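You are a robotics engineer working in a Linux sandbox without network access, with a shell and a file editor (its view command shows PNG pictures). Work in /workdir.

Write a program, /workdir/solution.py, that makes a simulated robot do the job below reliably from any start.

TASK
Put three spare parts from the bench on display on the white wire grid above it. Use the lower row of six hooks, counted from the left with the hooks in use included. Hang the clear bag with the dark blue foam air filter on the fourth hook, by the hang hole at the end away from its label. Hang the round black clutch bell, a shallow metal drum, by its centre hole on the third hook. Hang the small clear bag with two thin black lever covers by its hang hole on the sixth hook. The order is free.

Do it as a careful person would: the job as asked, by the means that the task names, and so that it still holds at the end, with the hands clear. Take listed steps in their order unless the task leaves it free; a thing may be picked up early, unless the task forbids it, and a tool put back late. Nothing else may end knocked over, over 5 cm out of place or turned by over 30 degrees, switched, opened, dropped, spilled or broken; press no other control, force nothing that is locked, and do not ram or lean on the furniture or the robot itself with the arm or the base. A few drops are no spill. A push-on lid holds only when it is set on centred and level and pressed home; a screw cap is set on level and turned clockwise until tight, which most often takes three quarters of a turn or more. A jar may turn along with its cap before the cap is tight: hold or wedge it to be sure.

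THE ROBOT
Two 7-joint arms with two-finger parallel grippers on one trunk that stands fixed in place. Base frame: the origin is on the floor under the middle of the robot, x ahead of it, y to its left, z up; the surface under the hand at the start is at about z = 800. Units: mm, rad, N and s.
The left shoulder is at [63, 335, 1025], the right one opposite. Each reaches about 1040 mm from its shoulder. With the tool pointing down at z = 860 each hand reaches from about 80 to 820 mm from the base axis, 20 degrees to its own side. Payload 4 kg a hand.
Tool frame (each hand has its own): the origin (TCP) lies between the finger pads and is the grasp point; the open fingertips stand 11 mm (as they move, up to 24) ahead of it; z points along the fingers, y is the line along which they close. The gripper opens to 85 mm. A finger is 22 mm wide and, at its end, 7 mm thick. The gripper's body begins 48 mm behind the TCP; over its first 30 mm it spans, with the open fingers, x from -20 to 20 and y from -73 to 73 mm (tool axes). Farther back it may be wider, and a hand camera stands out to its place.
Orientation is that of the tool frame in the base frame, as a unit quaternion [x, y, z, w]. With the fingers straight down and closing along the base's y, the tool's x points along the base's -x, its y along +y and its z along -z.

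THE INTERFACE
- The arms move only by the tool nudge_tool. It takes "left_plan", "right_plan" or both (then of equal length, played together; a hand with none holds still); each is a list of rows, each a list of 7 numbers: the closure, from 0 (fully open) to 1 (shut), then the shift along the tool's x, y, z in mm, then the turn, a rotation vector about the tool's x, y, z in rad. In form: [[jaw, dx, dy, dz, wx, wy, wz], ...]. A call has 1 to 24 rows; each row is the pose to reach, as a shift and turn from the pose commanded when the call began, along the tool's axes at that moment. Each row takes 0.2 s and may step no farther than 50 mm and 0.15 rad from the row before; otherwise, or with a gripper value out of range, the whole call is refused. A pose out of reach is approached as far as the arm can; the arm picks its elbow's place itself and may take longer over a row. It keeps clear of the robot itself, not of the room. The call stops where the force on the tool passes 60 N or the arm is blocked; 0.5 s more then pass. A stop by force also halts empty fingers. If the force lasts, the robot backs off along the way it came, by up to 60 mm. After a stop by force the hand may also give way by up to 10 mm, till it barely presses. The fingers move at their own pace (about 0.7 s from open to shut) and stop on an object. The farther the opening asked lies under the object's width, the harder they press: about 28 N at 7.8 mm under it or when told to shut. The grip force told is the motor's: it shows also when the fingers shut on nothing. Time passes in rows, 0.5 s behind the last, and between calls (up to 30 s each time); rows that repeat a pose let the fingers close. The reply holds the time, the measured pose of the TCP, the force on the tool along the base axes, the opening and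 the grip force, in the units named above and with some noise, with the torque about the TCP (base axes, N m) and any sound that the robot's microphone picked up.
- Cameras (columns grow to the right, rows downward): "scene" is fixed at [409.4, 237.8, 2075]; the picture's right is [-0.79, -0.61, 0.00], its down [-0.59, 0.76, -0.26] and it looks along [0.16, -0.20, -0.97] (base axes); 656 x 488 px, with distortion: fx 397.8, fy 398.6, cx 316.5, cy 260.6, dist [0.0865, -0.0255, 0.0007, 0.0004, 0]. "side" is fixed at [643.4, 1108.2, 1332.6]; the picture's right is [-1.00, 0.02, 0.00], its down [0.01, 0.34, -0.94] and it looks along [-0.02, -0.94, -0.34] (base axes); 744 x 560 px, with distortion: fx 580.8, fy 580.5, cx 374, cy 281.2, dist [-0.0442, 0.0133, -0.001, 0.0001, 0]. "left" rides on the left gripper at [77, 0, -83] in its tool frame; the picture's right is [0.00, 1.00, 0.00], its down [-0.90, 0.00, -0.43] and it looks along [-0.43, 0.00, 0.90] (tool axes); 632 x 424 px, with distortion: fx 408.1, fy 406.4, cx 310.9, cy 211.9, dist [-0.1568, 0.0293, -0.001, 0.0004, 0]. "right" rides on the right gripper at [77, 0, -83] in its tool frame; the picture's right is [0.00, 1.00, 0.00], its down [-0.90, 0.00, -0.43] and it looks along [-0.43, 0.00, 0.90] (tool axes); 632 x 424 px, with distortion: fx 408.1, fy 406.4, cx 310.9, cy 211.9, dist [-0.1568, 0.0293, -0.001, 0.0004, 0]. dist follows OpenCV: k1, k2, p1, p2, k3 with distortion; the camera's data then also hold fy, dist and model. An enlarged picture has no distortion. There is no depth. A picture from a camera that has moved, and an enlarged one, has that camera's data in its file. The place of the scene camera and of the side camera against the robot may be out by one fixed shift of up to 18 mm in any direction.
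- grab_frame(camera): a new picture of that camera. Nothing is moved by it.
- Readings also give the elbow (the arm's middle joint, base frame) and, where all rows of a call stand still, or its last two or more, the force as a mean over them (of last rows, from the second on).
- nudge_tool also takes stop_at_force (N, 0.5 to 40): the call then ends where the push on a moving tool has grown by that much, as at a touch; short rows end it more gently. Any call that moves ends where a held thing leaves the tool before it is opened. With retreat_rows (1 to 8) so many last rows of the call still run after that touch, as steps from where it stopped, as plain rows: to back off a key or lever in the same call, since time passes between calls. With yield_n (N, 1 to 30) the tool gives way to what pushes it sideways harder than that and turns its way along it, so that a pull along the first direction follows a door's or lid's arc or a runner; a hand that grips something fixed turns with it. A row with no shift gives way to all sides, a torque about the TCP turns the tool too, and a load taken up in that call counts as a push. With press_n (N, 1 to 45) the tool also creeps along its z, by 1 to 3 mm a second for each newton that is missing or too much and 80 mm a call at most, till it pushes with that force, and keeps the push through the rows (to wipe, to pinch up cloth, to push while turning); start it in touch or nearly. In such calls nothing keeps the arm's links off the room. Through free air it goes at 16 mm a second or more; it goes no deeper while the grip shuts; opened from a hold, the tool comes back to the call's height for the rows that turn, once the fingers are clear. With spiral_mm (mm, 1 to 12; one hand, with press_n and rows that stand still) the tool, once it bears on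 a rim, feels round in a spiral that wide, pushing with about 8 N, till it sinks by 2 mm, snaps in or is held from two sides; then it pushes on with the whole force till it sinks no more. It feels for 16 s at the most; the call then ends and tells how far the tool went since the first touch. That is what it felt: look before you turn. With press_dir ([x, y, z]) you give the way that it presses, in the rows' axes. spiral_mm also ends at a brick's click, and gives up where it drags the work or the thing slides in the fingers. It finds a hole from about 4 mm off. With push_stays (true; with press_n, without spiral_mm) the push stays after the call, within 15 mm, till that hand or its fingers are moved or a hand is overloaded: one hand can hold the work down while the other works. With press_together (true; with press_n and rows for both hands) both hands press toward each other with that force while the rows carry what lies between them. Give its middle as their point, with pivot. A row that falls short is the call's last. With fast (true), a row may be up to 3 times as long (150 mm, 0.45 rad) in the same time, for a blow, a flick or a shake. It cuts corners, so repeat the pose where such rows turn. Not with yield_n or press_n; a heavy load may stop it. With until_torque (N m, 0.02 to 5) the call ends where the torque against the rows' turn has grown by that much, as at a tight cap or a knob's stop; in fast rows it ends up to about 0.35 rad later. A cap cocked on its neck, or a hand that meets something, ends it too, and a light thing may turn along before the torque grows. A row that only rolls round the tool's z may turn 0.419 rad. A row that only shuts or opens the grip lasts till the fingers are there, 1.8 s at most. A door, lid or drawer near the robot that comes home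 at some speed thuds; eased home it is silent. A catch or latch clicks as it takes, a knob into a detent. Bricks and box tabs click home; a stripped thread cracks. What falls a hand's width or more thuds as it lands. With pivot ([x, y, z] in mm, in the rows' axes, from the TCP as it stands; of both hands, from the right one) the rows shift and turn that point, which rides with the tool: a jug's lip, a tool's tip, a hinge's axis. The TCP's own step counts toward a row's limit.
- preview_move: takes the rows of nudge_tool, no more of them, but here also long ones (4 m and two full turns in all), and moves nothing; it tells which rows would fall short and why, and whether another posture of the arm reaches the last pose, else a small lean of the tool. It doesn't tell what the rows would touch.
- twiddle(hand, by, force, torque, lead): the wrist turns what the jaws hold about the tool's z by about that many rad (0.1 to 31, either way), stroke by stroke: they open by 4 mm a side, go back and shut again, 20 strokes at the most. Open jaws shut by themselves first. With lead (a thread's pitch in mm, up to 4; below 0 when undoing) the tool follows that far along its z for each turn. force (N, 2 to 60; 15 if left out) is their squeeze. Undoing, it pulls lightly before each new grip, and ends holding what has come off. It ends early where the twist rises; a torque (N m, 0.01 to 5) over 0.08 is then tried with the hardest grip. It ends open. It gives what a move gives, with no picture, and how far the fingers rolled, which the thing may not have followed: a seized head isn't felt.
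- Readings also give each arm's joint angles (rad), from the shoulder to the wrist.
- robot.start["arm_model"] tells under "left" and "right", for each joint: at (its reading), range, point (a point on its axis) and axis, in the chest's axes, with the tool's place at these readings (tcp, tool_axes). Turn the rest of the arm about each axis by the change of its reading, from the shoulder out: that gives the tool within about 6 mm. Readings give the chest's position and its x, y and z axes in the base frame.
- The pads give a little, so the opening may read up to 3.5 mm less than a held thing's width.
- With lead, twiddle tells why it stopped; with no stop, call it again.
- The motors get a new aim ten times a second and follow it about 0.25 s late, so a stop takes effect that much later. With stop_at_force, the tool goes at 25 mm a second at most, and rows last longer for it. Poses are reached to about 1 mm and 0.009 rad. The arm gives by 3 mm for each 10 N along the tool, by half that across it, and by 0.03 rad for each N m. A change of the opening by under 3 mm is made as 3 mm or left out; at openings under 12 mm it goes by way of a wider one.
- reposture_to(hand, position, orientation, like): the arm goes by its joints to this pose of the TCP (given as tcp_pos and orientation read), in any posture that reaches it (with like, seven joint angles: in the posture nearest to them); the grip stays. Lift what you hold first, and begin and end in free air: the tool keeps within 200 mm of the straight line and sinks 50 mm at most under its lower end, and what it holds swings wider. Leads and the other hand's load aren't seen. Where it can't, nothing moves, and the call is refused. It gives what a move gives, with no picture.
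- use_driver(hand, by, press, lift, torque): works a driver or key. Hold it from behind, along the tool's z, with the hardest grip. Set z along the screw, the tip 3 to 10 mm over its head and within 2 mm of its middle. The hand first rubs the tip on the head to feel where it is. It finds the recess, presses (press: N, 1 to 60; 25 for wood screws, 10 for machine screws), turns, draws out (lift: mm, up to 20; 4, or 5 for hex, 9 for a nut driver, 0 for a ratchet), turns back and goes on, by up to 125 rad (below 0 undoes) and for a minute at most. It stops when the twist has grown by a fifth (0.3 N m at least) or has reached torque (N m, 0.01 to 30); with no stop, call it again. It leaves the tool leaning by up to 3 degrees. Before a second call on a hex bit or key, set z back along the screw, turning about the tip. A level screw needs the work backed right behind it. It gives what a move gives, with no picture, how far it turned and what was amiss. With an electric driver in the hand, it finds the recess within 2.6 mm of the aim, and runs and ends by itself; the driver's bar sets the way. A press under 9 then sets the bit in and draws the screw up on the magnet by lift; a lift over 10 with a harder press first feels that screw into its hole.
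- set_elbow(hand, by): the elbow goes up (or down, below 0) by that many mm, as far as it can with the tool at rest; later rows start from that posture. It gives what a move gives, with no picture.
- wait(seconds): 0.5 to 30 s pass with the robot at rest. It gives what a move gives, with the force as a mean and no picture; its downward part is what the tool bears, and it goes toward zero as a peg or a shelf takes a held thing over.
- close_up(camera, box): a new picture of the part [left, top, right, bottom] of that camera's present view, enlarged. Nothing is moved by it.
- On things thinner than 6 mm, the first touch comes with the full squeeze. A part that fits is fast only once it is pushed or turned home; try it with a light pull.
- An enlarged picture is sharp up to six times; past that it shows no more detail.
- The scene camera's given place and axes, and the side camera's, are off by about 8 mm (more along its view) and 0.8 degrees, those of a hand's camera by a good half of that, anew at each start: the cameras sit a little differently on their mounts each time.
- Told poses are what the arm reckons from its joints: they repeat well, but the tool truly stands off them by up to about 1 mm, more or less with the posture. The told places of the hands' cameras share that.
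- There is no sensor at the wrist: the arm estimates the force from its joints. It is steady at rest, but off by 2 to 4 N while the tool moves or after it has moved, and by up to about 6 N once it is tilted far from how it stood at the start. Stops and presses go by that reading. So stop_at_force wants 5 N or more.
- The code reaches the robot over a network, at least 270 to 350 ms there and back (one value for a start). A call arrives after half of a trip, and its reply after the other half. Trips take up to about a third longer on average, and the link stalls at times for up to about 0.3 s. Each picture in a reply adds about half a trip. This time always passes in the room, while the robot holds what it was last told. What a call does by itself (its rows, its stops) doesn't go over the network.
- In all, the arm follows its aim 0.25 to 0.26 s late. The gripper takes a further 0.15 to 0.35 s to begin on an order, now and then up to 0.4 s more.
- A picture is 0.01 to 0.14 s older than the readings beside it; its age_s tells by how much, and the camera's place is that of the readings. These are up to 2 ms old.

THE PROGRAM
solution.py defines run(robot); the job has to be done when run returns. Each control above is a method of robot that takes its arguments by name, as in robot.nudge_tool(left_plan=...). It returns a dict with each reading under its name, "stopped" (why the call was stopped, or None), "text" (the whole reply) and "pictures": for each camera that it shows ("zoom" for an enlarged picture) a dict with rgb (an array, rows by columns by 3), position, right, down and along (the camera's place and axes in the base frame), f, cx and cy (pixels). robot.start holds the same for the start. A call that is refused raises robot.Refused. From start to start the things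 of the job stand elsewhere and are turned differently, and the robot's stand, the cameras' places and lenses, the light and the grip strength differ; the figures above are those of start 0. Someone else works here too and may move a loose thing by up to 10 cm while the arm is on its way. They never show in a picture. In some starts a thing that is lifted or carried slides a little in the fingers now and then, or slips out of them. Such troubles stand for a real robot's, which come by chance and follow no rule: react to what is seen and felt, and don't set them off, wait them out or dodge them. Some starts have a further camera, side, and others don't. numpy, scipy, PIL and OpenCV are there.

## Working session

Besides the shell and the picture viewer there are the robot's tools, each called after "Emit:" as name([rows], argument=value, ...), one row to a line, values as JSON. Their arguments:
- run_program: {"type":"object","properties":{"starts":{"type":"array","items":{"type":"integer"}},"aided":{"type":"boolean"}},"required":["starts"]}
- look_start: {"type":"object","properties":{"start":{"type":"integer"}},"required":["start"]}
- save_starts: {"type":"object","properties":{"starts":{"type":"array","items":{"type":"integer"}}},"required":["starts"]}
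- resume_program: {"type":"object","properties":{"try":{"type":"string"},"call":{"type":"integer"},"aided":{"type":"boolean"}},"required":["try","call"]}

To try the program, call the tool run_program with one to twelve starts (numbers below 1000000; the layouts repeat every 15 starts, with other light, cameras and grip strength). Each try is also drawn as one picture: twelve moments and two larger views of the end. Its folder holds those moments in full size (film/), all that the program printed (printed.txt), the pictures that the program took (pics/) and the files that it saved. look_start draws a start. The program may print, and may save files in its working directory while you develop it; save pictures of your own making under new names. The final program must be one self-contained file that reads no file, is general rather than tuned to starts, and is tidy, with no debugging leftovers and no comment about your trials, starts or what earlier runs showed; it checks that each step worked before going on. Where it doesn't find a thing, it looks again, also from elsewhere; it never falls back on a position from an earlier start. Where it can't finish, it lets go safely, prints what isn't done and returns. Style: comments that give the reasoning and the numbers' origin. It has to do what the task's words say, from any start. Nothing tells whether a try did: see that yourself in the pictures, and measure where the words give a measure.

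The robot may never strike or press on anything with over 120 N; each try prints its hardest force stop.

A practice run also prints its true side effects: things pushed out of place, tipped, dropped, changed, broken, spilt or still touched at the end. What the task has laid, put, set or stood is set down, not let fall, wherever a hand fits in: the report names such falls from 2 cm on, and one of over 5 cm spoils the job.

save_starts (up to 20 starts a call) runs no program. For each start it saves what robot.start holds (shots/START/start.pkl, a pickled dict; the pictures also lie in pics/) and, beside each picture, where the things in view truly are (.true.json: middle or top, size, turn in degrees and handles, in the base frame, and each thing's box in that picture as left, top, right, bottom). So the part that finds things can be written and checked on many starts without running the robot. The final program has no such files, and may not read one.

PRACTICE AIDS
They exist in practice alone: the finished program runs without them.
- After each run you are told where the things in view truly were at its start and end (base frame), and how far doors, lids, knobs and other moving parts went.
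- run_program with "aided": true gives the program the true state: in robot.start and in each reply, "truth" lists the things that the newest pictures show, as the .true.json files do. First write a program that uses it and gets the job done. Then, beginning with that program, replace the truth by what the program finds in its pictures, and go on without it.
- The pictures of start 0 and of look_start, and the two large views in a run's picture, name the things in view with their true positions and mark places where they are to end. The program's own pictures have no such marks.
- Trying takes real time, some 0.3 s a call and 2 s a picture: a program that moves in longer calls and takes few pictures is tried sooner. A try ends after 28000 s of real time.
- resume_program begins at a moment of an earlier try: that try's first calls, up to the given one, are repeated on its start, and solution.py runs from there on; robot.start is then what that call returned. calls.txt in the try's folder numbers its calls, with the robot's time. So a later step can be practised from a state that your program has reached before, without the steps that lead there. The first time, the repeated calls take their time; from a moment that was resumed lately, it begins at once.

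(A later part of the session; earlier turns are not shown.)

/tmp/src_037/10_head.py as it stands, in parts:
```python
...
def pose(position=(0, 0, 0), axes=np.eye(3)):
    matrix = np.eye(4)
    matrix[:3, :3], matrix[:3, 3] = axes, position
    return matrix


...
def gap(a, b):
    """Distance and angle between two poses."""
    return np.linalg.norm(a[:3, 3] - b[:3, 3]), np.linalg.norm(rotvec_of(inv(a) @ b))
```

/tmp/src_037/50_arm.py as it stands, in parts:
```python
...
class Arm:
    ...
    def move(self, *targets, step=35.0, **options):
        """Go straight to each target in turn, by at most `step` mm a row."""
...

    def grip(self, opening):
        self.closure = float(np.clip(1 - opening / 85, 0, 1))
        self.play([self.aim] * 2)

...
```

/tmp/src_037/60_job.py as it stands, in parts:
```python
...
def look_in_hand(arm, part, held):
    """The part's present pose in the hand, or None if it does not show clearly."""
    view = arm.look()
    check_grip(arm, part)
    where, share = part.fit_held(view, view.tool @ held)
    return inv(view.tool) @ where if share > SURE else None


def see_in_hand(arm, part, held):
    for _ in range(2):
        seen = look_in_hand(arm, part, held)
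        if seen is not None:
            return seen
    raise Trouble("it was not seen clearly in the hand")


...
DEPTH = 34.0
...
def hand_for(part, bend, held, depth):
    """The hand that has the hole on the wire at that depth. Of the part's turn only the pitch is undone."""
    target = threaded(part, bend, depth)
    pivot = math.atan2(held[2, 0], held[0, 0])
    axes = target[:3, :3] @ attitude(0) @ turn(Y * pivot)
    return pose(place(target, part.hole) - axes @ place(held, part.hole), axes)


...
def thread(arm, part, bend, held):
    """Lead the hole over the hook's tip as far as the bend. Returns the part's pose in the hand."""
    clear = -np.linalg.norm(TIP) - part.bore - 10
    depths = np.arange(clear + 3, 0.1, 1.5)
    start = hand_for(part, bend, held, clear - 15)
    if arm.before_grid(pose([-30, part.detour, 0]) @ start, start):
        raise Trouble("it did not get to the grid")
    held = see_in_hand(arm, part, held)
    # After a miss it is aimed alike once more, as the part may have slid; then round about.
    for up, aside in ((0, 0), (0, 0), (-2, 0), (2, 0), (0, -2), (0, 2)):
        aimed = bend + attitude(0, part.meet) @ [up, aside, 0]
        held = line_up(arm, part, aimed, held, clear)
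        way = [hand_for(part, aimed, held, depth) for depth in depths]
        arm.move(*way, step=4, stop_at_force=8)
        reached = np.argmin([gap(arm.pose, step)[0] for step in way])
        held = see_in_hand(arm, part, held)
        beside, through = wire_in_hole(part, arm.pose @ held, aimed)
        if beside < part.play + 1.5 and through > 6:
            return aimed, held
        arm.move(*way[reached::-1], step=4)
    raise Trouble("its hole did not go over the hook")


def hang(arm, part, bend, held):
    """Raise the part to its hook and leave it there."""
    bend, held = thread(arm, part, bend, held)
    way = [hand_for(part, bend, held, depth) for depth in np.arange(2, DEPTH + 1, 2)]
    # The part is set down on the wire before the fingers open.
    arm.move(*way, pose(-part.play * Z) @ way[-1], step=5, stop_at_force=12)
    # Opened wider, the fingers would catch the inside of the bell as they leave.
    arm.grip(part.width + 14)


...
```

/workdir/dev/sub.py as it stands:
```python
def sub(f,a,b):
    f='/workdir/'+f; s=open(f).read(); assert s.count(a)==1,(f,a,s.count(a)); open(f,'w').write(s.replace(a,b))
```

```bash
cd /workdir; python3 - <<'E'
exec(open('dev/sub.py').read())
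sub('src/60_job.py','''    way = [hand_for(part, bend, held, depth) for depth in np.arange(2, DEPTH + 1, 2)]
    # The part is set down on the wire before the fingers open.
    arm.move(*way, pose(-part.play * Z) @ way[-1], step=5, stop_at_force=12)
''','''    depths = np.arange(2, DEPTH + 1, 2)
    for _ in range(3):
        way = [hand_for(part, bend, held, depth) for depth in depths]
        if not arm.move(*way, step=5, stop_at_force=12):
            break
        # The wire rubs in the hole. The hand goes on from there, by how the part sits in it now.
        depths, seen = depths[arm.nearest(way):], look_in_hand(arm, part, held)
        held = held if seen is None else seen
    # The part is set down on the wire before the fingers open.
    arm.move(pose(-part.play * Z) @ arm.aim, step=5, stop_at_force=12)
''')
sub('src/60_job.py','''        reached = np.argmin([gap(arm.pose, step)[0] for step in way])
        held = see_in_hand(arm, part, held)
''','''        held = see_in_hand(arm, part, held)
''')
sub('src/60_job.py','''        arm.move(*way[reached::-1], step=4)''','''        arm.move(*way[arm.nearest(way)::-1], step=4)''')
sub('src/50_arm.py','''    def grip(self, opening):''','''    def nearest(self, way):
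        """The number of the pose on a way at which the hand stands."""
        return np.argmin([gap(self.pose, step)[0] for step in way])

    def grip(self, opening):''')
E
sh dev/mk.sh; cat runs/038_start301/calls.txt | sed -n 100,135p | cut -c1-100
```

```text
100 217.8 s nudge_tool
101 218.1 s grab_frame
102 219.6 s nudge_tool
103 221.7 s nudge_tool
104 222.0 s grab_frame
105 223.2 s nudge_tool
106 225.0 s nudge_tool
107 226.7 s nudge_tool
108 227.0 s grab_frame
109 230.7 s reposture_to
110 231.0 s grab_frame
111 234.5 s nudge_tool
112 234.8 s grab_frame
113 236.2 s nudge_tool
114 236.5 s grab_frame
115 241.8 s nudge_tool
116 242.1 s grab_frame
117 245.6 s nudge_tool
118 247.6 s nudge_tool
119 250.0 s nudge_tool
120 252.3 s nudge_tool
121 254.1 s nudge_tool
122 254.4 s grab_frame
123 256.2 s nudge_tool
124 259.9 s nudge_tool
125 263.3 s reposture_to
126 267.4 s reposture_to
127 271.2 s nudge_tool
128 272.7 s nudge_tool
129 273.1 s close_up
130 275.1 s nudge_tool
131 275.4 s close_up
132 277.9 s nudge_tool
133 278.3 s close_up
134 279.7 s nudge_tool
135 280.0 s close_up
```

View /workdir/runs/038_start301/film.png

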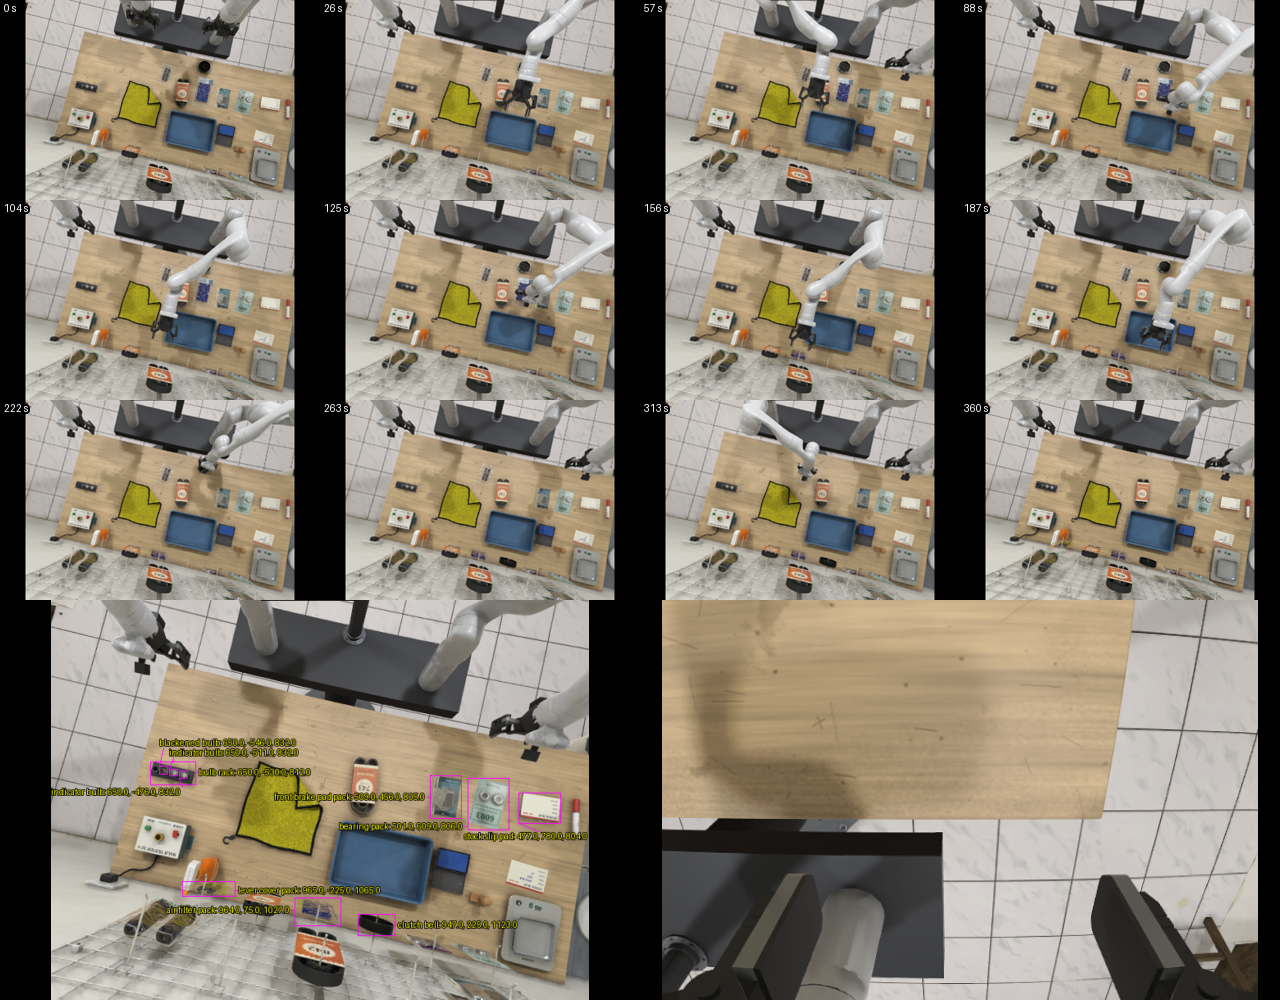

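Emit:
run_program(starts=[301,312,313,314,315,316,317,318,319,320,321,322])

```text
start 301: the program ran to its end; ended at 369 s after 181 calls; force stops 0; side effects: none; picture: runs/039_start301/film.png
truly, at the start (base frame, mm): air filter pack middle [498.0, 310.0, 808.0], turned -90.0 degrees; fourth lower bench hook top [980.0, 75.0, 1130.0], turned -90.0 degrees; clutch bell middle [315.0, 276.0, 812.0], turned -17.0 degrees; third lower bench hook top [980.0, 225.0, 1130.0], turned -90.0 degrees; lever cover pack middle [426.0, 17.0, 808.0], turned -96.0 degrees; sixth lower bench hook top [980.0, -225.0, 1130.0], turned -90.0 degrees
truly, at the end (base frame, mm): air filter pack middle [958.0, 75.0, 1027.0], turned -90.0 degrees; fourth lower bench hook top [980.0, 75.0, 1130.0], turned -90.0 degrees; clutch bell middle [961.0, 225.0, 1123.0], turned -90.0 degrees; third lower bench hook top [980.0, 225.0, 1130.0], turned -90.0 degrees; lever cover pack middle [964.0, -225.0, 1065.0], turned -90.0 degrees; sixth lower bench hook top [980.0, -225.0, 1130.0], turned -90.0 degrees; front brake pad pack middle [509.0, 456.0, 805.0], turned -87.0 degrees; bearing pack middle [501.0, 609.0, 806.0], turned -93.0 degrees; indicator bulb middle [650.0, -476.0, 832.0], turned 180.0 degrees; indicator bulb middle [650.0, -511.0, 832.0], turned 180.0 degrees; blackened bulb middle [650.0, -546.0, 832.0], turned 180.0 degrees; bulb rack middle [650.0, -530.0, 812.0], turned 180.0 degrees; stock slip pad middle [477.0, 780.0, 804.0], turned -87.0 degrees
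truly, parts that move: plugs drawer slides from 0 (shut) to 330 (open) mm: 0 at the start, 0 to 0 on the way, 0 at the end; sundries drawer slides from 0 (shut) to 330 (open) mm: 0 at the start, 0 to 0 on the way, 0 at the end; degreaser spray bottle trigger turns from 0 (shut) to 20 (open) degrees: -0 at the start, -0 to -0 on the way, -0 at the end; tester power switch turns from -12 (shut) to 12 (open) degrees: -12 at the start, -12 to -12 on the way, -12 at the end; test button slides from 0 (shut) to 4 (open) mm: -0 at the start, -0 to -0 on the way, -0 at the end
the bag with the air filter: seen hanging on hook 4
the clutch bell: seen hanging on hook 3
the bag of lever covers: seen hanging on hook 6

start 312: the program ran to its end; ended at 405 s after 198 calls; force stops 0; side effects: none; picture: runs/039_start312/film.png
truly, at the start (base frame, mm): air filter pack middle [531.0, 360.0, 808.0], turned -90.0 degrees; fourth lower bench hook top [980.0, 125.0, 1130.0], turned -90.0 degrees; clutch bell middle [379.0, 152.0, 812.0], turned -83.0 degrees; third lower bench hook top [980.0, 275.0, 1130.0], turned -90.0 degrees; lever cover pack middle [436.0, -46.0, 808.0], turned -15.0 degrees; sixth lower bench hook top [980.0, -175.0, 1130.0], turned -90.0 degrees
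truly, at the end (base frame, mm): air filter pack middle [965.0, 125.0, 1027.0], turned -90.0 degrees; fourth lower bench hook top [980.0, 125.0, 1130.0], turned -90.0 degrees; clutch bell middle [962.0, 274.0, 1123.0], turned -90.0 degrees; third lower bench hook top [980.0, 275.0, 1130.0], turned -90.0 degrees; lever cover pack middle [965.0, -175.0, 1065.0], turned -90.0 degrees; sixth lower bench hook top [980.0, -175.0, 1130.0], turned -90.0 degrees; front brake pad pack middle [542.0, 506.0, 805.0], turned -87.0 degrees; bearing pack middle [534.0, 659.0, 806.0], turned -93.0 degrees; blackened bulb middle [650.0, -496.0, 832.0], turned 180.0 degrees; indicator bulb middle [650.0, -461.0, 832.0], turned 180.0 degrees; indicator bulb middle [650.0, -426.0, 832.0], turned 180.0 degrees; bulb rack middle [650.0, -480.0, 812.0], turned 180.0 degrees; 743 drive belt pack middle [572.0, 211.0, 811.0], turned -83.0 degrees
truly, parts that move: plugs drawer slides from 0 (shut) to 330 (open) mm: 0 at the start, 0 to 0 on the way, 0 at the end; sundries drawer slides from 0 (shut) to 330 (open) mm: 0 at the start, 0 to 0 on the way, 0 at the end; tester power switch turns from -12 (shut) to 12 (open) degrees: -12 at the start, -12 to -12 on the way, -12 at the end; degreaser spray bottle trigger turns from 0 (shut) to 20 (open) degrees: -0 at the start, -0 to -0 on the way, -0 at the end; test button slides from 0 (shut) to 4 (open) mm: -0 at the start, -0 to -0 on the way, -0 at the end
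the bag with the air filter: it slid toward the fingertips
the bag with the air filter: seen hanging on hook 4
the clutch bell: seen hanging on hook 3
the bag of lever covers: seen hanging on hook 6

start 313: the program ran to its end; ended at 518 s after 258 calls; force stops 0; side effects: none; picture: runs/039_start313/film.png
truly, at the start (base frame, mm): air filter pack middle [583.0, 310.0, 808.0], turned -90.0 degrees; fourth lower bench hook top [980.0, 75.0, 1130.0], turned -90.0 degrees; clutch bell middle [312.0, 451.0, 812.0], turned 71.0 degrees; third lower bench hook top [980.0, 225.0, 1130.0], turned -90.0 degrees; lever cover pack middle [356.0, -67.0, 808.0], turned -15.0 degrees; sixth lower bench hook top [980.0, -225.0, 1130.0], turned -90.0 degrees
truly, at the end (base frame, mm): air filter pack middle [964.0, 75.0, 1027.0], turned -90.0 degrees; fourth lower bench hook top [980.0, 75.0, 1130.0], turned -90.0 degrees; clutch bell middle [960.0, 225.0, 1123.0], turned 90.0 degrees; third lower bench hook top [980.0, 225.0, 1130.0], turned -90.0 degrees; lever cover pack middle [964.0, -225.0, 1065.0], turned -90.0 degrees; sixth lower bench hook top [980.0, -225.0, 1130.0], turned -90.0 degrees; front brake pad pack middle [594.0, 456.0, 805.0], turned -87.0 degrees; indicator bulb middle [650.0, -476.0, 832.0], turned 180.0 degrees; bearing pack middle [586.0, 609.0, 806.0], turned -93.0 degrees; indicator bulb middle [650.0, -511.0, 832.0], turned 180.0 degrees; blackened bulb middle [650.0, -546.0, 832.0], turned 180.0 degrees; bulb rack middle [650.0, -530.0, 812.0], turned 180.0 degrees
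truly, parts that move: plugs drawer slides from 0 (shut) to 330 (open) mm: 0 at the start, 0 to 0 on the way, 0 at the end; sundries drawer slides from 0 (shut) to 330 (open) mm: 0 at the start, 0 to 0 on the way, 0 at the end; degreaser spray bottle trigger turns from 0 (shut) to 20 (open) degrees: -0 at the start, -0 to -0 on the way, -0 at the end; tester power switch turns from -12 (shut) to 12 (open) degrees: -12 at the start, -12 to -12 on the way, -12 at the end; test button slides from 0 (shut) to 4 (open) mm: -0 at the start, -0 to -0 on the way, -0 at the end; brakes drawer slides from 0 (shut) to 330 (open) mm: 0 at the start, 0 to 0 on the way, 0 at the end
the bag with the air filter: it no longer lay under the hand
the bag with the air filter: seen hanging on hook 4
the clutch bell: it slid toward the fingertips
the clutch bell: it was not in the fingers
the clutch bell: it did not get to the grid
the clutch bell: seen hanging on hook 3
the bag of lever covers: seen hanging on hook 6

start 314: the program ran to its end; ended at 384 s after 179 calls; force stops 0; side effects: none; picture: runs/039_start314/film.png
truly, at the start (base frame, mm): air filter pack middle [523.0, 310.0, 808.0], turned -90.0 degrees; fourth lower bench hook top [980.0, 75.0, 1130.0], turned -90.0 degrees; clutch bell middle [308.0, 345.0, 812.0], turned -110.0 degrees; third lower bench hook top [980.0, 225.0, 1130.0], turned -90.0 degrees; lever cover pack middle [434.0, -38.0, 808.0], turned 109.0 degrees; sixth lower bench hook top [980.0, -225.0, 1130.0], turned -90.0 degrees
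truly, at the end (base frame, mm): air filter pack middle [964.0, 75.0, 1027.0], turned -90.0 degrees; fourth lower bench hook top [980.0, 75.0, 1130.0], turned -90.0 degrees; clutch bell middle [961.0, 224.0, 1123.0], turned -90.0 degrees; third lower bench hook top [980.0, 225.0, 1130.0], turned -90.0 degrees; lever cover pack middle [965.0, -225.0, 1065.0], turned -90.0 degrees; sixth lower bench hook top [980.0, -225.0, 1130.0], turned -90.0 degrees; front brake pad pack middle [534.0, 456.0, 805.0], turned -87.0 degrees; bearing pack middle [526.0, 609.0, 806.0], turned -93.0 degrees; indicator bulb middle [650.0, -476.0, 832.0], turned 180.0 degrees; indicator bulb middle [650.0, -511.0, 832.0], turned 180.0 degrees; blackened bulb middle [650.0, -546.0, 832.0], turned 180.0 degrees; bulb rack middle [650.0, -530.0, 812.0], turned 180.0 degrees; stock slip pad middle [502.0, 780.0, 804.0], turned -87.0 degrees
truly, parts that move: plugs drawer slides from 0 (shut) to 330 (open) mm: 0 at the start, 0 to 0 on the way, 0 at the end; sundries drawer slides from 0 (shut) to 330 (open) mm: 0 at the start, 0 to 0 on the way, 0 at the end; degreaser spray bottle trigger turns from 0 (shut) to 20 (open) degrees: -0 at the start, -0 to -0 on the way, -0 at the end; tester power switch turns from -12 (shut) to 12 (open) degrees: -12 at the start, -12 to -12 on the way, -12 at the end; test button slides from 0 (shut) to 4 (open) mm: -0 at the start, -0 to -0 on the way, -0 at the end
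the bag with the air filter: seen hanging on hook 4
the clutch bell: seen hanging on hook 3
the bag of lever covers: seen hanging on hook 6

start 315: the program ran to its end; ended at 388 s after 191 calls; force stops 0; side effects: none; picture: runs/039_start315/film.png
truly, at the start (base frame, mm): air filter pack middle [546.0, 310.0, 808.0], turned -90.0 degrees; fourth lower bench hook top [980.0, 75.0, 1130.0], turned -90.0 degrees; clutch bell middle [331.0, 458.0, 812.0], turned 50.0 degrees; third lower bench hook top [980.0, 225.0, 1130.0], turned -90.0 degrees; lever cover pack middle [322.0, -79.0, 808.0], turned -111.0 degrees; sixth lower bench hook top [980.0, -225.0, 1130.0], turned -90.0 degrees
truly, at the end (base frame, mm): air filter pack middle [964.0, 75.0, 1027.0], turned -90.0 degrees; fourth lower bench hook top [980.0, 75.0, 1130.0], turned -90.0 degrees; clutch bell middle [960.0, 225.0, 1123.0], turned 91.0 degrees; third lower bench hook top [980.0, 225.0, 1130.0], turned -90.0 degrees; lever cover pack middle [964.0, -225.0, 1065.0], turned -90.0 degrees; sixth lower bench hook top [980.0, -225.0, 1130.0], turned -90.0 degrees; front brake pad pack middle [557.0, 456.0, 805.0], turned -87.0 degrees; bearing pack middle [549.0, 609.0, 806.0], turned -93.0 degrees; indicator bulb middle [650.0, -476.0, 832.0], turned 180.0 degrees; indicator bulb middle [650.0, -511.0, 832.0], turned 180.0 degrees; blackened bulb middle [650.0, -546.0, 832.0], turned 180.0 degrees; bulb rack middle [650.0, -530.0, 812.0], turned 180.0 degrees; stock slip pad middle [525.0, 780.0, 804.0], turned -87.0 degrees
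truly, parts that move: plugs drawer slides from 0 (shut) to 330 (open) mm: 0 at the start, 0 to 0 on the way, 0 at the end; sundries drawer slides from 0 (shut) to 330 (open) mm: 0 at the start, 0 to 0 on the way, 0 at the end; degreaser spray bottle trigger turns from 0 (shut) to 20 (open) degrees: -0 at the start, -0 to -0 on the way, -0 at the end; tester power switch turns from -12 (shut) to 12 (open) degrees: -12 at the start, -12 to -12 on the way, -12 at the end; test button slides from 0 (shut) to 4 (open) mm: -0 at the start, -0 to -0 on the way, -0 at the end
the bag with the air filter: it no longer lay under the hand
the bag with the air filter: seen hanging on hook 4
the clutch bell: seen hanging on hook 3
the bag of lever covers: seen hanging on hook 6

start 316: the program ran to its end; ended at 423 s after 202 calls; force stops 0; side effects: none; picture: runs/039_start316/film.png
truly, at the start (base frame, mm): air filter pack middle [498.0, 310.0, 808.0], turned -90.0 degrees; fourth lower bench hook top [980.0, 75.0, 1130.0], turned -90.0 degrees; clutch bell middle [315.0, 276.0, 812.0], turned -17.0 degrees; third lower bench hook top [980.0, 225.0, 1130.0], turned -90.0 degrees; lever cover pack middle [426.0, 18.0, 808.0], turned -96.0 degrees; sixth lower bench hook top [980.0, -225.0, 1130.0], turned -90.0 degrees; 743 drive belt pack middle [539.0, 161.0, 811.0], turned -83.0 degrees
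truly, at the end (base frame, mm): air filter pack middle [965.0, 75.0, 1027.0], turned -90.0 degrees; fourth lower bench hook top [980.0, 75.0, 1130.0], turned -90.0 degrees; clutch bell middle [961.0, 225.0, 1123.0], turned -90.0 degrees; third lower bench hook top [980.0, 225.0, 1130.0], turned -90.0 degrees; lever cover pack middle [964.0, -225.0, 1065.0], turned -90.0 degrees; sixth lower bench hook top [980.0, -225.0, 1130.0], turned -90.0 degrees; front brake pad pack middle [509.0, 457.0, 805.0], turned -87.0 degrees; bearing pack middle [501.0, 609.0, 806.0], turned -93.0 degrees; indicator bulb middle [650.0, -476.0, 832.0], turned -180.0 degrees; indicator bulb middle [650.0, -511.0, 832.0], turned -180.0 degrees; blackened bulb middle [650.0, -546.0, 832.0], turned -180.0 degrees; bulb rack middle [650.0, -530.0, 812.0], turned 180.0 degrees
truly, parts that move: plugs drawer slides from 0 (shut) to 330 (open) mm: 0 at the start, 0 to 0 on the way, 0 at the end; sundries drawer slides from 0 (shut) to 330 (open) mm: 0 at the start, 0 to 0 on the way, 0 at the end; degreaser spray bottle trigger turns from 0 (shut) to 20 (open) degrees: -0 at the start, -0 to -0 on the way, -0 at the end; tester power switch turns from -12 (shut) to 12 (open) degrees: -12 at the start, -12 to -12 on the way, -12 at the end; test button slides from 0 (shut) to 4 (open) mm: -0 at the start, -0 to -0 on the way, -0 at the end
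the bag with the air filter: it no longer lay under the hand
the bag with the air filter: it no longer lay under the hand
the bag with the air filter: seen hanging on hook 4
the clutch bell: seen hanging on hook 3
the bag of lever covers: seen hanging on hook 6

start 317: the program ran to its end; ended at 415 s after 199 calls; force stops 0; side effects: none; picture: runs/039_start317/film.png
truly, at the start (base frame, mm): air filter pack middle [625.0, 360.0, 808.0], turned -90.0 degrees; fourth lower bench hook top [1030.0, 125.0, 1130.0], turned -90.0 degrees; clutch bell middle [401.0, 407.0, 812.0], turned -115.0 degrees; third lower bench hook top [1030.0, 275.0, 1130.0], turned -90.0 degrees; lever cover pack middle [371.0, 181.0, 808.0], turned -10.0 degrees; sixth lower bench hook top [1030.0, -175.0, 1130.0], turned -90.0 degrees
truly, at the end (base frame, mm): air filter pack middle [1014.0, 125.0, 1027.0], turned -90.0 degrees; fourth lower bench hook top [1030.0, 125.0, 1130.0], turned -90.0 degrees; clutch bell middle [1011.0, 275.0, 1123.0], turned -90.0 degrees; third lower bench hook top [1030.0, 275.0, 1130.0], turned -90.0 degrees; lever cover pack middle [1014.0, -175.0, 1065.0], turned -90.0 degrees; sixth lower bench hook top [1030.0, -175.0, 1130.0], turned -90.0 degrees; front brake pad pack middle [636.0, 506.0, 805.0], turned -87.0 degrees; blackened bulb middle [700.0, -497.0, 832.0], turned 180.0 degrees; indicator bulb middle [700.0, -462.0, 832.0], turned 180.0 degrees; indicator bulb middle [700.0, -427.0, 832.0], turned 180.0 degrees; bearing pack middle [628.0, 659.0, 806.0], turned -93.0 degrees; bulb rack middle [700.0, -480.0, 812.0], turned 180.0 degrees
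truly, parts that move: plugs drawer slides from 0 (shut) to 330 (open) mm: 0 at the start, 0 to 0 on the way, 0 at the end; sundries drawer slides from 0 (shut) to 330 (open) mm: 0 at the start, 0 to 0 on the way, 0 at the end; tester power switch turns from -12 (shut) to 12 (open) degrees: -12 at the start, -12 to -12 on the way, -12 at the end; degreaser spray bottle trigger turns from 0 (shut) to 20 (open) degrees: -0 at the start, -0 to -0 on the way, -0 at the end; test button slides from 0 (shut) to 4 (open) mm: -0 at the start, -0 to -0 on the way, -0 at the end
the bag with the air filter: seen hanging on hook 4
the clutch bell: it was not in the fingers
the clutch bell: seen hanging on hook 3
the bag of lever covers: seen hanging on hook 6

start 318: the program ran to its end; ended at 376 s after 178 calls; force stops 0; side effects: none; picture: runs/039_start318/film.png
truly, at the start (base frame, mm): air filter pack middle [624.0, 269.0, 808.0], turned 93.0 degrees; fourth lower bench hook top [980.0, 25.0, 1130.0], turned -90.0 degrees; clutch bell middle [305.0, 363.0, 812.0], turned 163.0 degrees; third lower bench hook top [980.0, 175.0, 1130.0], turned -90.0 degrees; lever cover pack middle [383.0, 54.0, 808.0], turned -81.0 degrees; sixth lower bench hook top [980.0, -275.0, 1130.0], turned -90.0 degrees
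truly, at the end (base frame, mm): air filter pack middle [965.0, 25.0, 1027.0], turned -90.0 degrees; fourth lower bench hook top [980.0, 25.0, 1130.0], turned -90.0 degrees; clutch bell middle [961.0, 174.0, 1123.0], turned 90.0 degrees; third lower bench hook top [980.0, 175.0, 1130.0], turned -90.0 degrees; lever cover pack middle [964.0, -275.0, 1065.0], turned -90.0 degrees; sixth lower bench hook top [980.0, -275.0, 1130.0], turned -90.0 degrees; bearing pack middle [578.0, 559.0, 806.0], turned -93.0 degrees; front brake pad pack middle [586.0, 406.0, 805.0], turned -87.0 degrees; indicator bulb middle [650.0, -526.0, 832.0], turned 180.0 degrees; indicator bulb middle [650.0, -561.0, 832.0], turned 180.0 degrees; blackened bulb middle [650.0, -596.0, 832.0], turned 180.0 degrees; bulb rack middle [650.0, -580.0, 812.0], turned 180.0 degrees
truly, parts that move: sundries drawer slides from 0 (shut) to 330 (open) mm: 0 at the start, 0 to 0 on the way, 0 at the end; plugs drawer slides from 0 (shut) to 330 (open) mm: 0 at the start, 0 to 0 on the way, 0 at the end; brakes drawer slides from 0 (shut) to 330 (open) mm: 0 at the start, 0 to 0 on the way, 0 at the end; degreaser spray bottle trigger turns from 0 (shut) to 20 (open) degrees: -0 at the start, -0 to -0 on the way, -0 at the end; tester power switch turns from -12 (shut) to 12 (open) degrees: -12 at the start, -12 to -12 on the way, -12 at the end; test button slides from 0 (shut) to 4 (open) mm: -0 at the start, -0 to -0 on the way, -0 at the end
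the bag with the air filter: seen hanging on hook 4
the clutch bell: seen hanging on hook 3
the bag of lever covers: seen hanging on hook 6

start 319: the program ran to its end; ended at 461 s after 232 calls; force stops 0; side effects: none; picture: runs/039_start319/film.png
truly, at the start (base frame, mm): air filter pack middle [517.0, 310.0, 808.0], turned -90.0 degrees; fourth lower bench hook top [980.0, 75.0, 1130.0], turned -90.0 degrees; clutch bell middle [293.0, 363.0, 812.0], turned 15.0 degrees; third lower bench hook top [980.0, 225.0, 1130.0], turned -90.0 degrees; lever cover pack middle [383.0, -108.0, 808.0], turned -11.0 degrees; sixth lower bench hook top [980.0, -225.0, 1130.0], turned -90.0 degrees
truly, at the end (base frame, mm): air filter pack middle [966.0, 75.0, 1027.0], turned -90.0 degrees; fourth lower bench hook top [980.0, 75.0, 1130.0], turned -90.0 degrees; clutch bell middle [961.0, 225.0, 1123.0], turned 89.0 degrees; third lower bench hook top [980.0, 225.0, 1130.0], turned -90.0 degrees; lever cover pack middle [965.0, -225.0, 1065.0], turned -90.0 degrees; sixth lower bench hook top [980.0, -225.0, 1130.0], turned -90.0 degrees; front brake pad pack middle [528.0, 457.0, 805.0], turned -87.0 degrees; bearing pack middle [520.0, 609.0, 806.0], turned -93.0 degrees; indicator bulb middle [650.0, -476.0, 832.0], turned -180.0 degrees; indicator bulb middle [650.0, -511.0, 832.0], turned -180.0 degrees; blackened bulb middle [650.0, -546.0, 832.0], turned -180.0 degrees; bulb rack middle [650.0, -530.0, 812.0], turned 180.0 degrees
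truly, parts that move: plugs drawer slides from 0 (shut) to 330 (open) mm: 0 at the start, 0 to 0 on the way, 0 at the end; sundries drawer slides from 0 (shut) to 330 (open) mm: 0 at the start, 0 to 0 on the way, 0 at the end; degreaser spray bottle trigger turns from 0 (shut) to 20 (open) degrees: -0 at the start, -0 to -0 on the way, -0 at the end; tester power switch turns from -12 (shut) to 12 (open) degrees: -12 at the start, -12 to -12 on the way, -12 at the end; test button slides from 0 (shut) to 4 (open) mm: -0 at the start, -0 to -0 on the way, -0 at the end
the bag with the air filter: it no longer lay under the hand
the bag with the air filter: seen hanging on hook 4
the clutch bell: seen hanging on hook 3
the bag of lever covers: it was not in the fingers
the bag of lever covers: it did not get to the grid
the bag of lever covers: seen hanging on hook 6

start 320: the program ran to its end; ended at 364 s after 180 calls; force stops 0; side effects: none; picture: runs/039_start320/film.png
truly, at the start (base frame, mm): air filter pack middle [621.0, 330.0, 808.0], turned -90.0 degrees; fourth lower bench hook top [980.0, 75.0, 1130.0], turned -90.0 degrees; clutch bell middle [429.0, 431.0, 812.0], turned 124.0 degrees; third lower bench hook top [980.0, 225.0, 1130.0], turned -90.0 degrees; lever cover pack middle [400.0, -109.0, 808.0], turned -14.0 degrees; sixth lower bench hook top [980.0, -225.0, 1130.0], turned -90.0 degrees
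truly, at the end (base frame, mm): air filter pack middle [964.0, 75.0, 1027.0], turned -90.0 degrees; fourth lower bench hook top [980.0, 75.0, 1130.0], turned -90.0 degrees; clutch bell middle [961.0, 225.0, 1123.0], turned 90.0 degrees; third lower bench hook top [980.0, 225.0, 1130.0], turned -90.0 degrees; lever cover pack middle [964.0, -225.0, 1065.0], turned -90.0 degrees; sixth lower bench hook top [980.0, -225.0, 1130.0], turned -90.0 degrees; indicator bulb middle [650.0, -476.0, 832.0], turned 180.0 degrees; indicator bulb middle [650.0, -511.0, 832.0], turned 180.0 degrees; blackened bulb middle [650.0, -546.0, 832.0], turned 180.0 degrees; front brake pad pack middle [632.0, 476.0, 805.0], turned -87.0 degrees; bulb rack middle [650.0, -530.0, 812.0], turned 180.0 degrees; bearing pack middle [624.0, 629.0, 806.0], turned -93.0 degrees
truly, parts that move: plugs drawer slides from 0 (shut) to 330 (open) mm: 0 at the start, 0 to 0 on the way, 0 at the end; sundries drawer slides from 0 (shut) to 330 (open) mm: 0 at the start, 0 to 0 on the way, 0 at the end; tester power switch turns from -12 (shut) to 12 (open) degrees: -12 at the start, -12 to -12 on the way, -12 at the end; degreaser spray bottle trigger turns from 0 (shut) to 20 (open) degrees: -0 at the start, -0 to -0 on the way, -0 at the end; test button slides from 0 (shut) to 4 (open) mm: -0 at the start, -0 to -0 on the way, -0 at the end
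the bag with the air filter: seen hanging on hook 4
the clutch bell: seen hanging on hook 3
the bag of lever covers: seen hanging on hook 6

start 321: the program ran to its end; ended at 449 s after 201 calls; force stops 0; side effects: none; picture: runs/039_start321/film.png
truly, at the start (base frame, mm): air filter pack middle [623.0, 260.0, 808.0], turned -90.0 degrees; fourth lower bench hook top [1030.0, 25.0, 1130.0], turned -90.0 degrees; clutch bell middle [486.0, 42.0, 812.0], turned -166.0 degrees; third lower bench hook top [1030.0, 175.0, 1130.0], turned -90.0 degrees; lever cover pack middle [421.0, -134.0, 808.0], turned 86.0 degrees; sixth lower bench hook top [1030.0, -275.0, 1130.0], turned -90.0 degrees
truly, at the end (base frame, mm): air filter pack middle [1014.0, 25.0, 1027.0], turned -90.0 degrees; fourth lower bench hook top [1030.0, 25.0, 1130.0], turned -90.0 degrees; clutch bell middle [1011.0, 174.0, 1123.0], turned -90.0 degrees; third lower bench hook top [1030.0, 175.0, 1130.0], turned -90.0 degrees; lever cover pack middle [1014.0, -275.0, 1065.0], turned -90.0 degrees; sixth lower bench hook top [1030.0, -275.0, 1130.0], turned -90.0 degrees; bearing pack middle [626.0, 559.0, 806.0], turned -93.0 degrees; front brake pad pack middle [634.0, 406.0, 805.0], turned -87.0 degrees; indicator bulb middle [700.0, -527.0, 832.0], turned 180.0 degrees; indicator bulb middle [700.0, -562.0, 832.0], turned 180.0 degrees; blackened bulb middle [700.0, -597.0, 832.0], turned 180.0 degrees; bulb rack middle [700.0, -580.0, 812.0], turned 180.0 degrees; stock slip pad middle [602.0, 730.0, 804.0], turned -87.0 degrees; sundries drawer middle [493.0, -382.0, 679.0], slid to 0.0 (shut 0.0, open 330.0)
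truly, parts that move: sundries drawer slides from 0 (shut) to 330 (open) mm: 0 at the start, 0 to 0 on the way, 0 at the end; plugs drawer slides from 0 (shut) to 330 (open) mm: 0 at the start, 0 to 0 on the way, 0 at the end; brakes drawer slides from 0 (shut) to 330 (open) mm: 0 at the start, 0 to 0 on the way, 0 at the end; degreaser spray bottle trigger turns from 0 (shut) to 20 (open) degrees: -0 at the start, -0 to -0 on the way, -0 at the end; tester power switch turns from -12 (shut) to 12 (open) degrees: -12 at the start, -12 to -12 on the way, -12 at the end; test button slides from 0 (shut) to 4 (open) mm: -0 at the start, -0 to -0 on the way, -0 at the end
the bag with the air filter: seen hanging on hook 4
the clutch bell: seen hanging on hook 3
the bag of lever covers: it slid toward the fingertips
the bag of lever covers: seen hanging on hook 6

start 322: the program ran to its end; ended at 390 s after 191 calls; force stops 0; side effects: none; picture: runs/039_start322/film.png
truly, at the start (base frame, mm): air filter pack middle [532.0, 310.0, 808.0], turned -90.0 degrees; fourth lower bench hook top [980.0, 75.0, 1130.0], turned -90.0 degrees; clutch bell middle [340.0, 463.0, 812.0], turned 45.0 degrees; third lower bench hook top [980.0, 225.0, 1130.0], turned -90.0 degrees; lever cover pack middle [350.0, -64.0, 808.0], turned -52.0 degrees; sixth lower bench hook top [980.0, -225.0, 1130.0], turned -90.0 degrees
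truly, at the end (base frame, mm): air filter pack middle [964.0, 75.0, 1027.0], turned -90.0 degrees; fourth lower bench hook top [980.0, 75.0, 1130.0], turned -90.0 degrees; clutch bell middle [961.0, 225.0, 1123.0], turned 91.0 degrees; third lower bench hook top [980.0, 225.0, 1130.0], turned -90.0 degrees; lever cover pack middle [965.0, -225.0, 1065.0], turned -90.0 degrees; sixth lower bench hook top [980.0, -225.0, 1130.0], turned -90.0 degrees; front brake pad pack middle [543.0, 456.0, 805.0], turned -87.0 degrees; bearing pack middle [535.0, 609.0, 806.0], turned -93.0 degrees; indicator bulb middle [650.0, -476.0, 832.0], turned 180.0 degrees; indicator bulb middle [650.0, -511.0, 832.0], turned 180.0 degrees; blackened bulb middle [650.0, -546.0, 832.0], turned 180.0 degrees; bulb rack middle [650.0, -530.0, 812.0], turned 180.0 degrees; stock slip pad middle [511.0, 780.0, 804.0], turned -87.0 degrees
truly, parts that move: plugs drawer slides from 0 (shut) to 330 (open) mm: 0 at the start, 0 to 0 on the way, 0 at the end; sundries drawer slides from 0 (shut) to 330 (open) mm: 0 at the start, 0 to 0 on the way, 0 at the end; degreaser spray bottle trigger turns from 0 (shut) to 20 (open) degrees: -0 at the start, -0 to -0 on the way, -0 at the end; tester power switch turns from -12 (shut) to 12 (open) degrees: -12 at the start, -12 to -12 on the way, -12 at the end; test button slides from 0 (shut) to 4 (open) mm: -0 at the start, -0 to -0 on the way, -0 at the end
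the bag with the air filter: seen hanging on hook 4
the clutch bell: it no longer lay under the hand
the clutch bell: seen hanging on hook 3
the bag of lever covers: seen hanging on hook 6
```

```bash
cd /workdir; python3 dev/stats.py '039_*'; grep -n -m1 -A14 "= thread" runs/039_start301/log.txt | cut -c1-200
```

```text
start301 F h0.88 s0.87 q0.38 F4 [-28.2 13.9] 0.9/12  | B h0.97 s0.94 q0.44 F5 [ 4.1 16.3][ 2.6 16.5] 2.9/20  | C h0.9 s0.92 q0.45 F4 [-0.4 23.6][-4.8 24.4][-7.9 24.9] 0.8/12 
start312 F h0.92 s0.91 q0.31 F5 [-28.2 21.3][-27.7 13.8][-27.6 16.8] 0.7/12  | B h0.73 s0.94 q0.37 F8 [ 4. 16.5] 1.4/22  | C h0.85 s0.92 q0.68 F9 [-0.6 23.5] 1.0/12 
start313 F h0.97 s0.96 q0.38 F4 [-28.1 14.1][-29.3 16.7] 0.2/12 moved | B h0.95 s0.92 q0.43 F4 [ 4. 16.8][ 4. 19.4][ 3.8 16.6] 0.9/21 DROP[309. 449. 894.] DROP[ 670. 281. 1008.] | C h0.89 s0.92 q0.5 F4 [ 0.1 23.5] 0.3/12 
start314 F h0.92 s0.92 q0.41 F4 [-28.  13.8][-29.5 16.3] 0.9/12  | B h0.92 s0.93 q0.46 F4 [ 4.1 16.3][-2.3 20.1] 2.7/20  | C h0.92 s0.97 q0.53 F4 [ 0.2 23.6] 0.3/12 
start315 F h0.94 s0.83 q0.41 F4 [-27.7 14.2] 0.6/12 moved | B h0.85 s0.95 q0.46 F5 [ 4. 17.7] 1.0/21  | C h0.88 s0.91 q0.5 F3 [-0.1 23.5] 0.8/12 
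start316 F h0.92 s0.9 q0.41 F5 [-27.9 14.1] 0.4/12 moved moved | B h0.96 s0.95 q0.45 F5 [ 3.7 15.9][ 2.1 15.9][-3. 18.4] 1.1/21  | C h0.87 s0.89 q0.44 F5 [-0.3 23.3][-5.7 24.8] 0.7/12 
start317 F h0.96 s0.94 q0.37 F5 [-27.4 13.9] 0.5/12  | B h0.93 s0.93 q0.4 F5 [ 3.8 16.6][-2.2 20. ] 1.6/20 DROP[398. 406. 899.] | C h0.9 s0.93 q0.65 F6 [-0. 23.8][-4. 24.5][-8.4 25.4] 2.7/15 
start318 F h0.96 s0.97 q0.46 F6 [-27.9 13.8] 0.4/12  | B h0.97 s0.97 q0.49 F7 [ 4.1 16.4] 2.1/21  | C h0.92 s0.75 q0.41 F5 [ 0.8 23.7] 0.5/12 
start319 F h0.87 s0.91 q0.39 F4 [-28.5 13.9][-30.8 16.6] 0.5/11 moved | B h0.96 s0.93 q0.37 F6 [ 3.8 16.4] 2.1/21  | C h0.86 s0.9 q0.54 F5 [-0.7 23.6][-1.8 23.9][-0.3 23.7] 0.3/12 DROP[ 547. -156. 927.] DROP[ 711. -151. 1010.]
start320 F h0.91 s0.87 q0.41 F5 [-28.7 13.7] 0.1/12  | B h0.98 s0.94 q0.46 F7 [ 3.3 15.6] 0.7/21  | C h0.81 s0.93 q0.52 F4 [-0.2 23.3] 0.4/12 
start321 F h0.94 s0.93 q0.48 F5 [-28.3 14. ][-28.1 16.2] 0.2/11  | B h0.97 s0.88 q0.5 F5 [ 4.1 16.1][ 0.6 27.1][ 3.3 22.9] 1.8/21  | C h0.92 s0.91 q0.35 F4 [ 0.1 23.6][ 0.2 27.5][ 0.5 23.5][-2.7 27.8] 0.4/11 
start322 F h0.82 s0.92 q0.39 F5 [-27.9 13.9] 0.4/12  | B h0.95 s0.95 q0.43 F4 [ 4.4 16.4] 1.1/22 moved | C h0.87 s0.95 q0.5 F4 [ 0.1 23.5] 0.7/12 
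115:  = thread ([ 931.2   74.7 1126.9], [-28.2  -0.1  13.9][-180.    -0.1   -0.5])  cpu 0.7
116-  . l t 153.9 [ 947.6   74.7 1057.4] e [ 0.3 -0.8  0.3] F [-2.4, -1.8, 1.2] w 79.9 q 0.15 1.14 -0.65 1.05 2.58 0.84 -2.12  
117-  . l t 154.9 [ 947.6   74.7 1055.4] e [ 0.5 -0.6  2.2] F [-1.9, -1.9, 3.5] w 79.9 q 0.15 1.15 -0.65 1.05 2.59 0.84 -2.13  
118-  . l t 156.3 [ 947.6   74.7 1055.4] e [ 0.6 -0.5 -0.1] F [0.8, -3.0, 2.5] w 85.1 q 0.15 1.15 -0.65 1.06 2.59 0.84 -2.13  
119- = hang None  cpu 0.7
120- . l t 158.1 [ 917.6   74.7 1056.8] e [ 0.2 -0.1  0.3] F [0.3, -3.1, 0.8] w 85.1 q 0.14 1.09 -0.66 1.20 2.60 0.93 -2.18  
121-  . l t 159.9 [ 782.4   74.7 1133.6] e [-0.  -0.  -1.5] F [-0.9, -2.6, 0.8] w 85.1 q 0.07 0.70 -0.81 1.47 1.94 0.89 -1.77  
122-  . l t 161.1 [ 782.4   74.7 1133.6] e [ 0.3 -0.4  0.1] F [-0.9, -3.2, 0.0] w 85.1 q 0.07 0.70 -0.81 1.47 1.93 0.89 -1.77  
123-  pic v028_Filter_hangs
124-  fit Filter [ 959.1   74.6 1026.4][  0.2 -89.6  -0.3] share 1.00 moved [-0.  -0.1  1.1][-0.1  0.4 -0.3]
125-  = wire_in_hole (2.11, 39.2)  cpu 0.0
126- = hangs True  cpu 0.2
127- . l t 163.3 [ 751.7   74.7 1151.1] e [ 0.6 -0.3  0.1] F [-0.3, -3.4, 1.0] w 85.1 q 0.12 0.70 -0.75 1.72 2.39 1.15 -2.22  
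128-= display None  cpu 4.9
129-. l t 166.9 [580. 310. 930.] e [ 0.5 -0.5  0.8] F [0.1, 0.0, -1.1] w 85.1 q -0.51 0.86 -1.11 1.39 0.77 1.35 -0.61  
```

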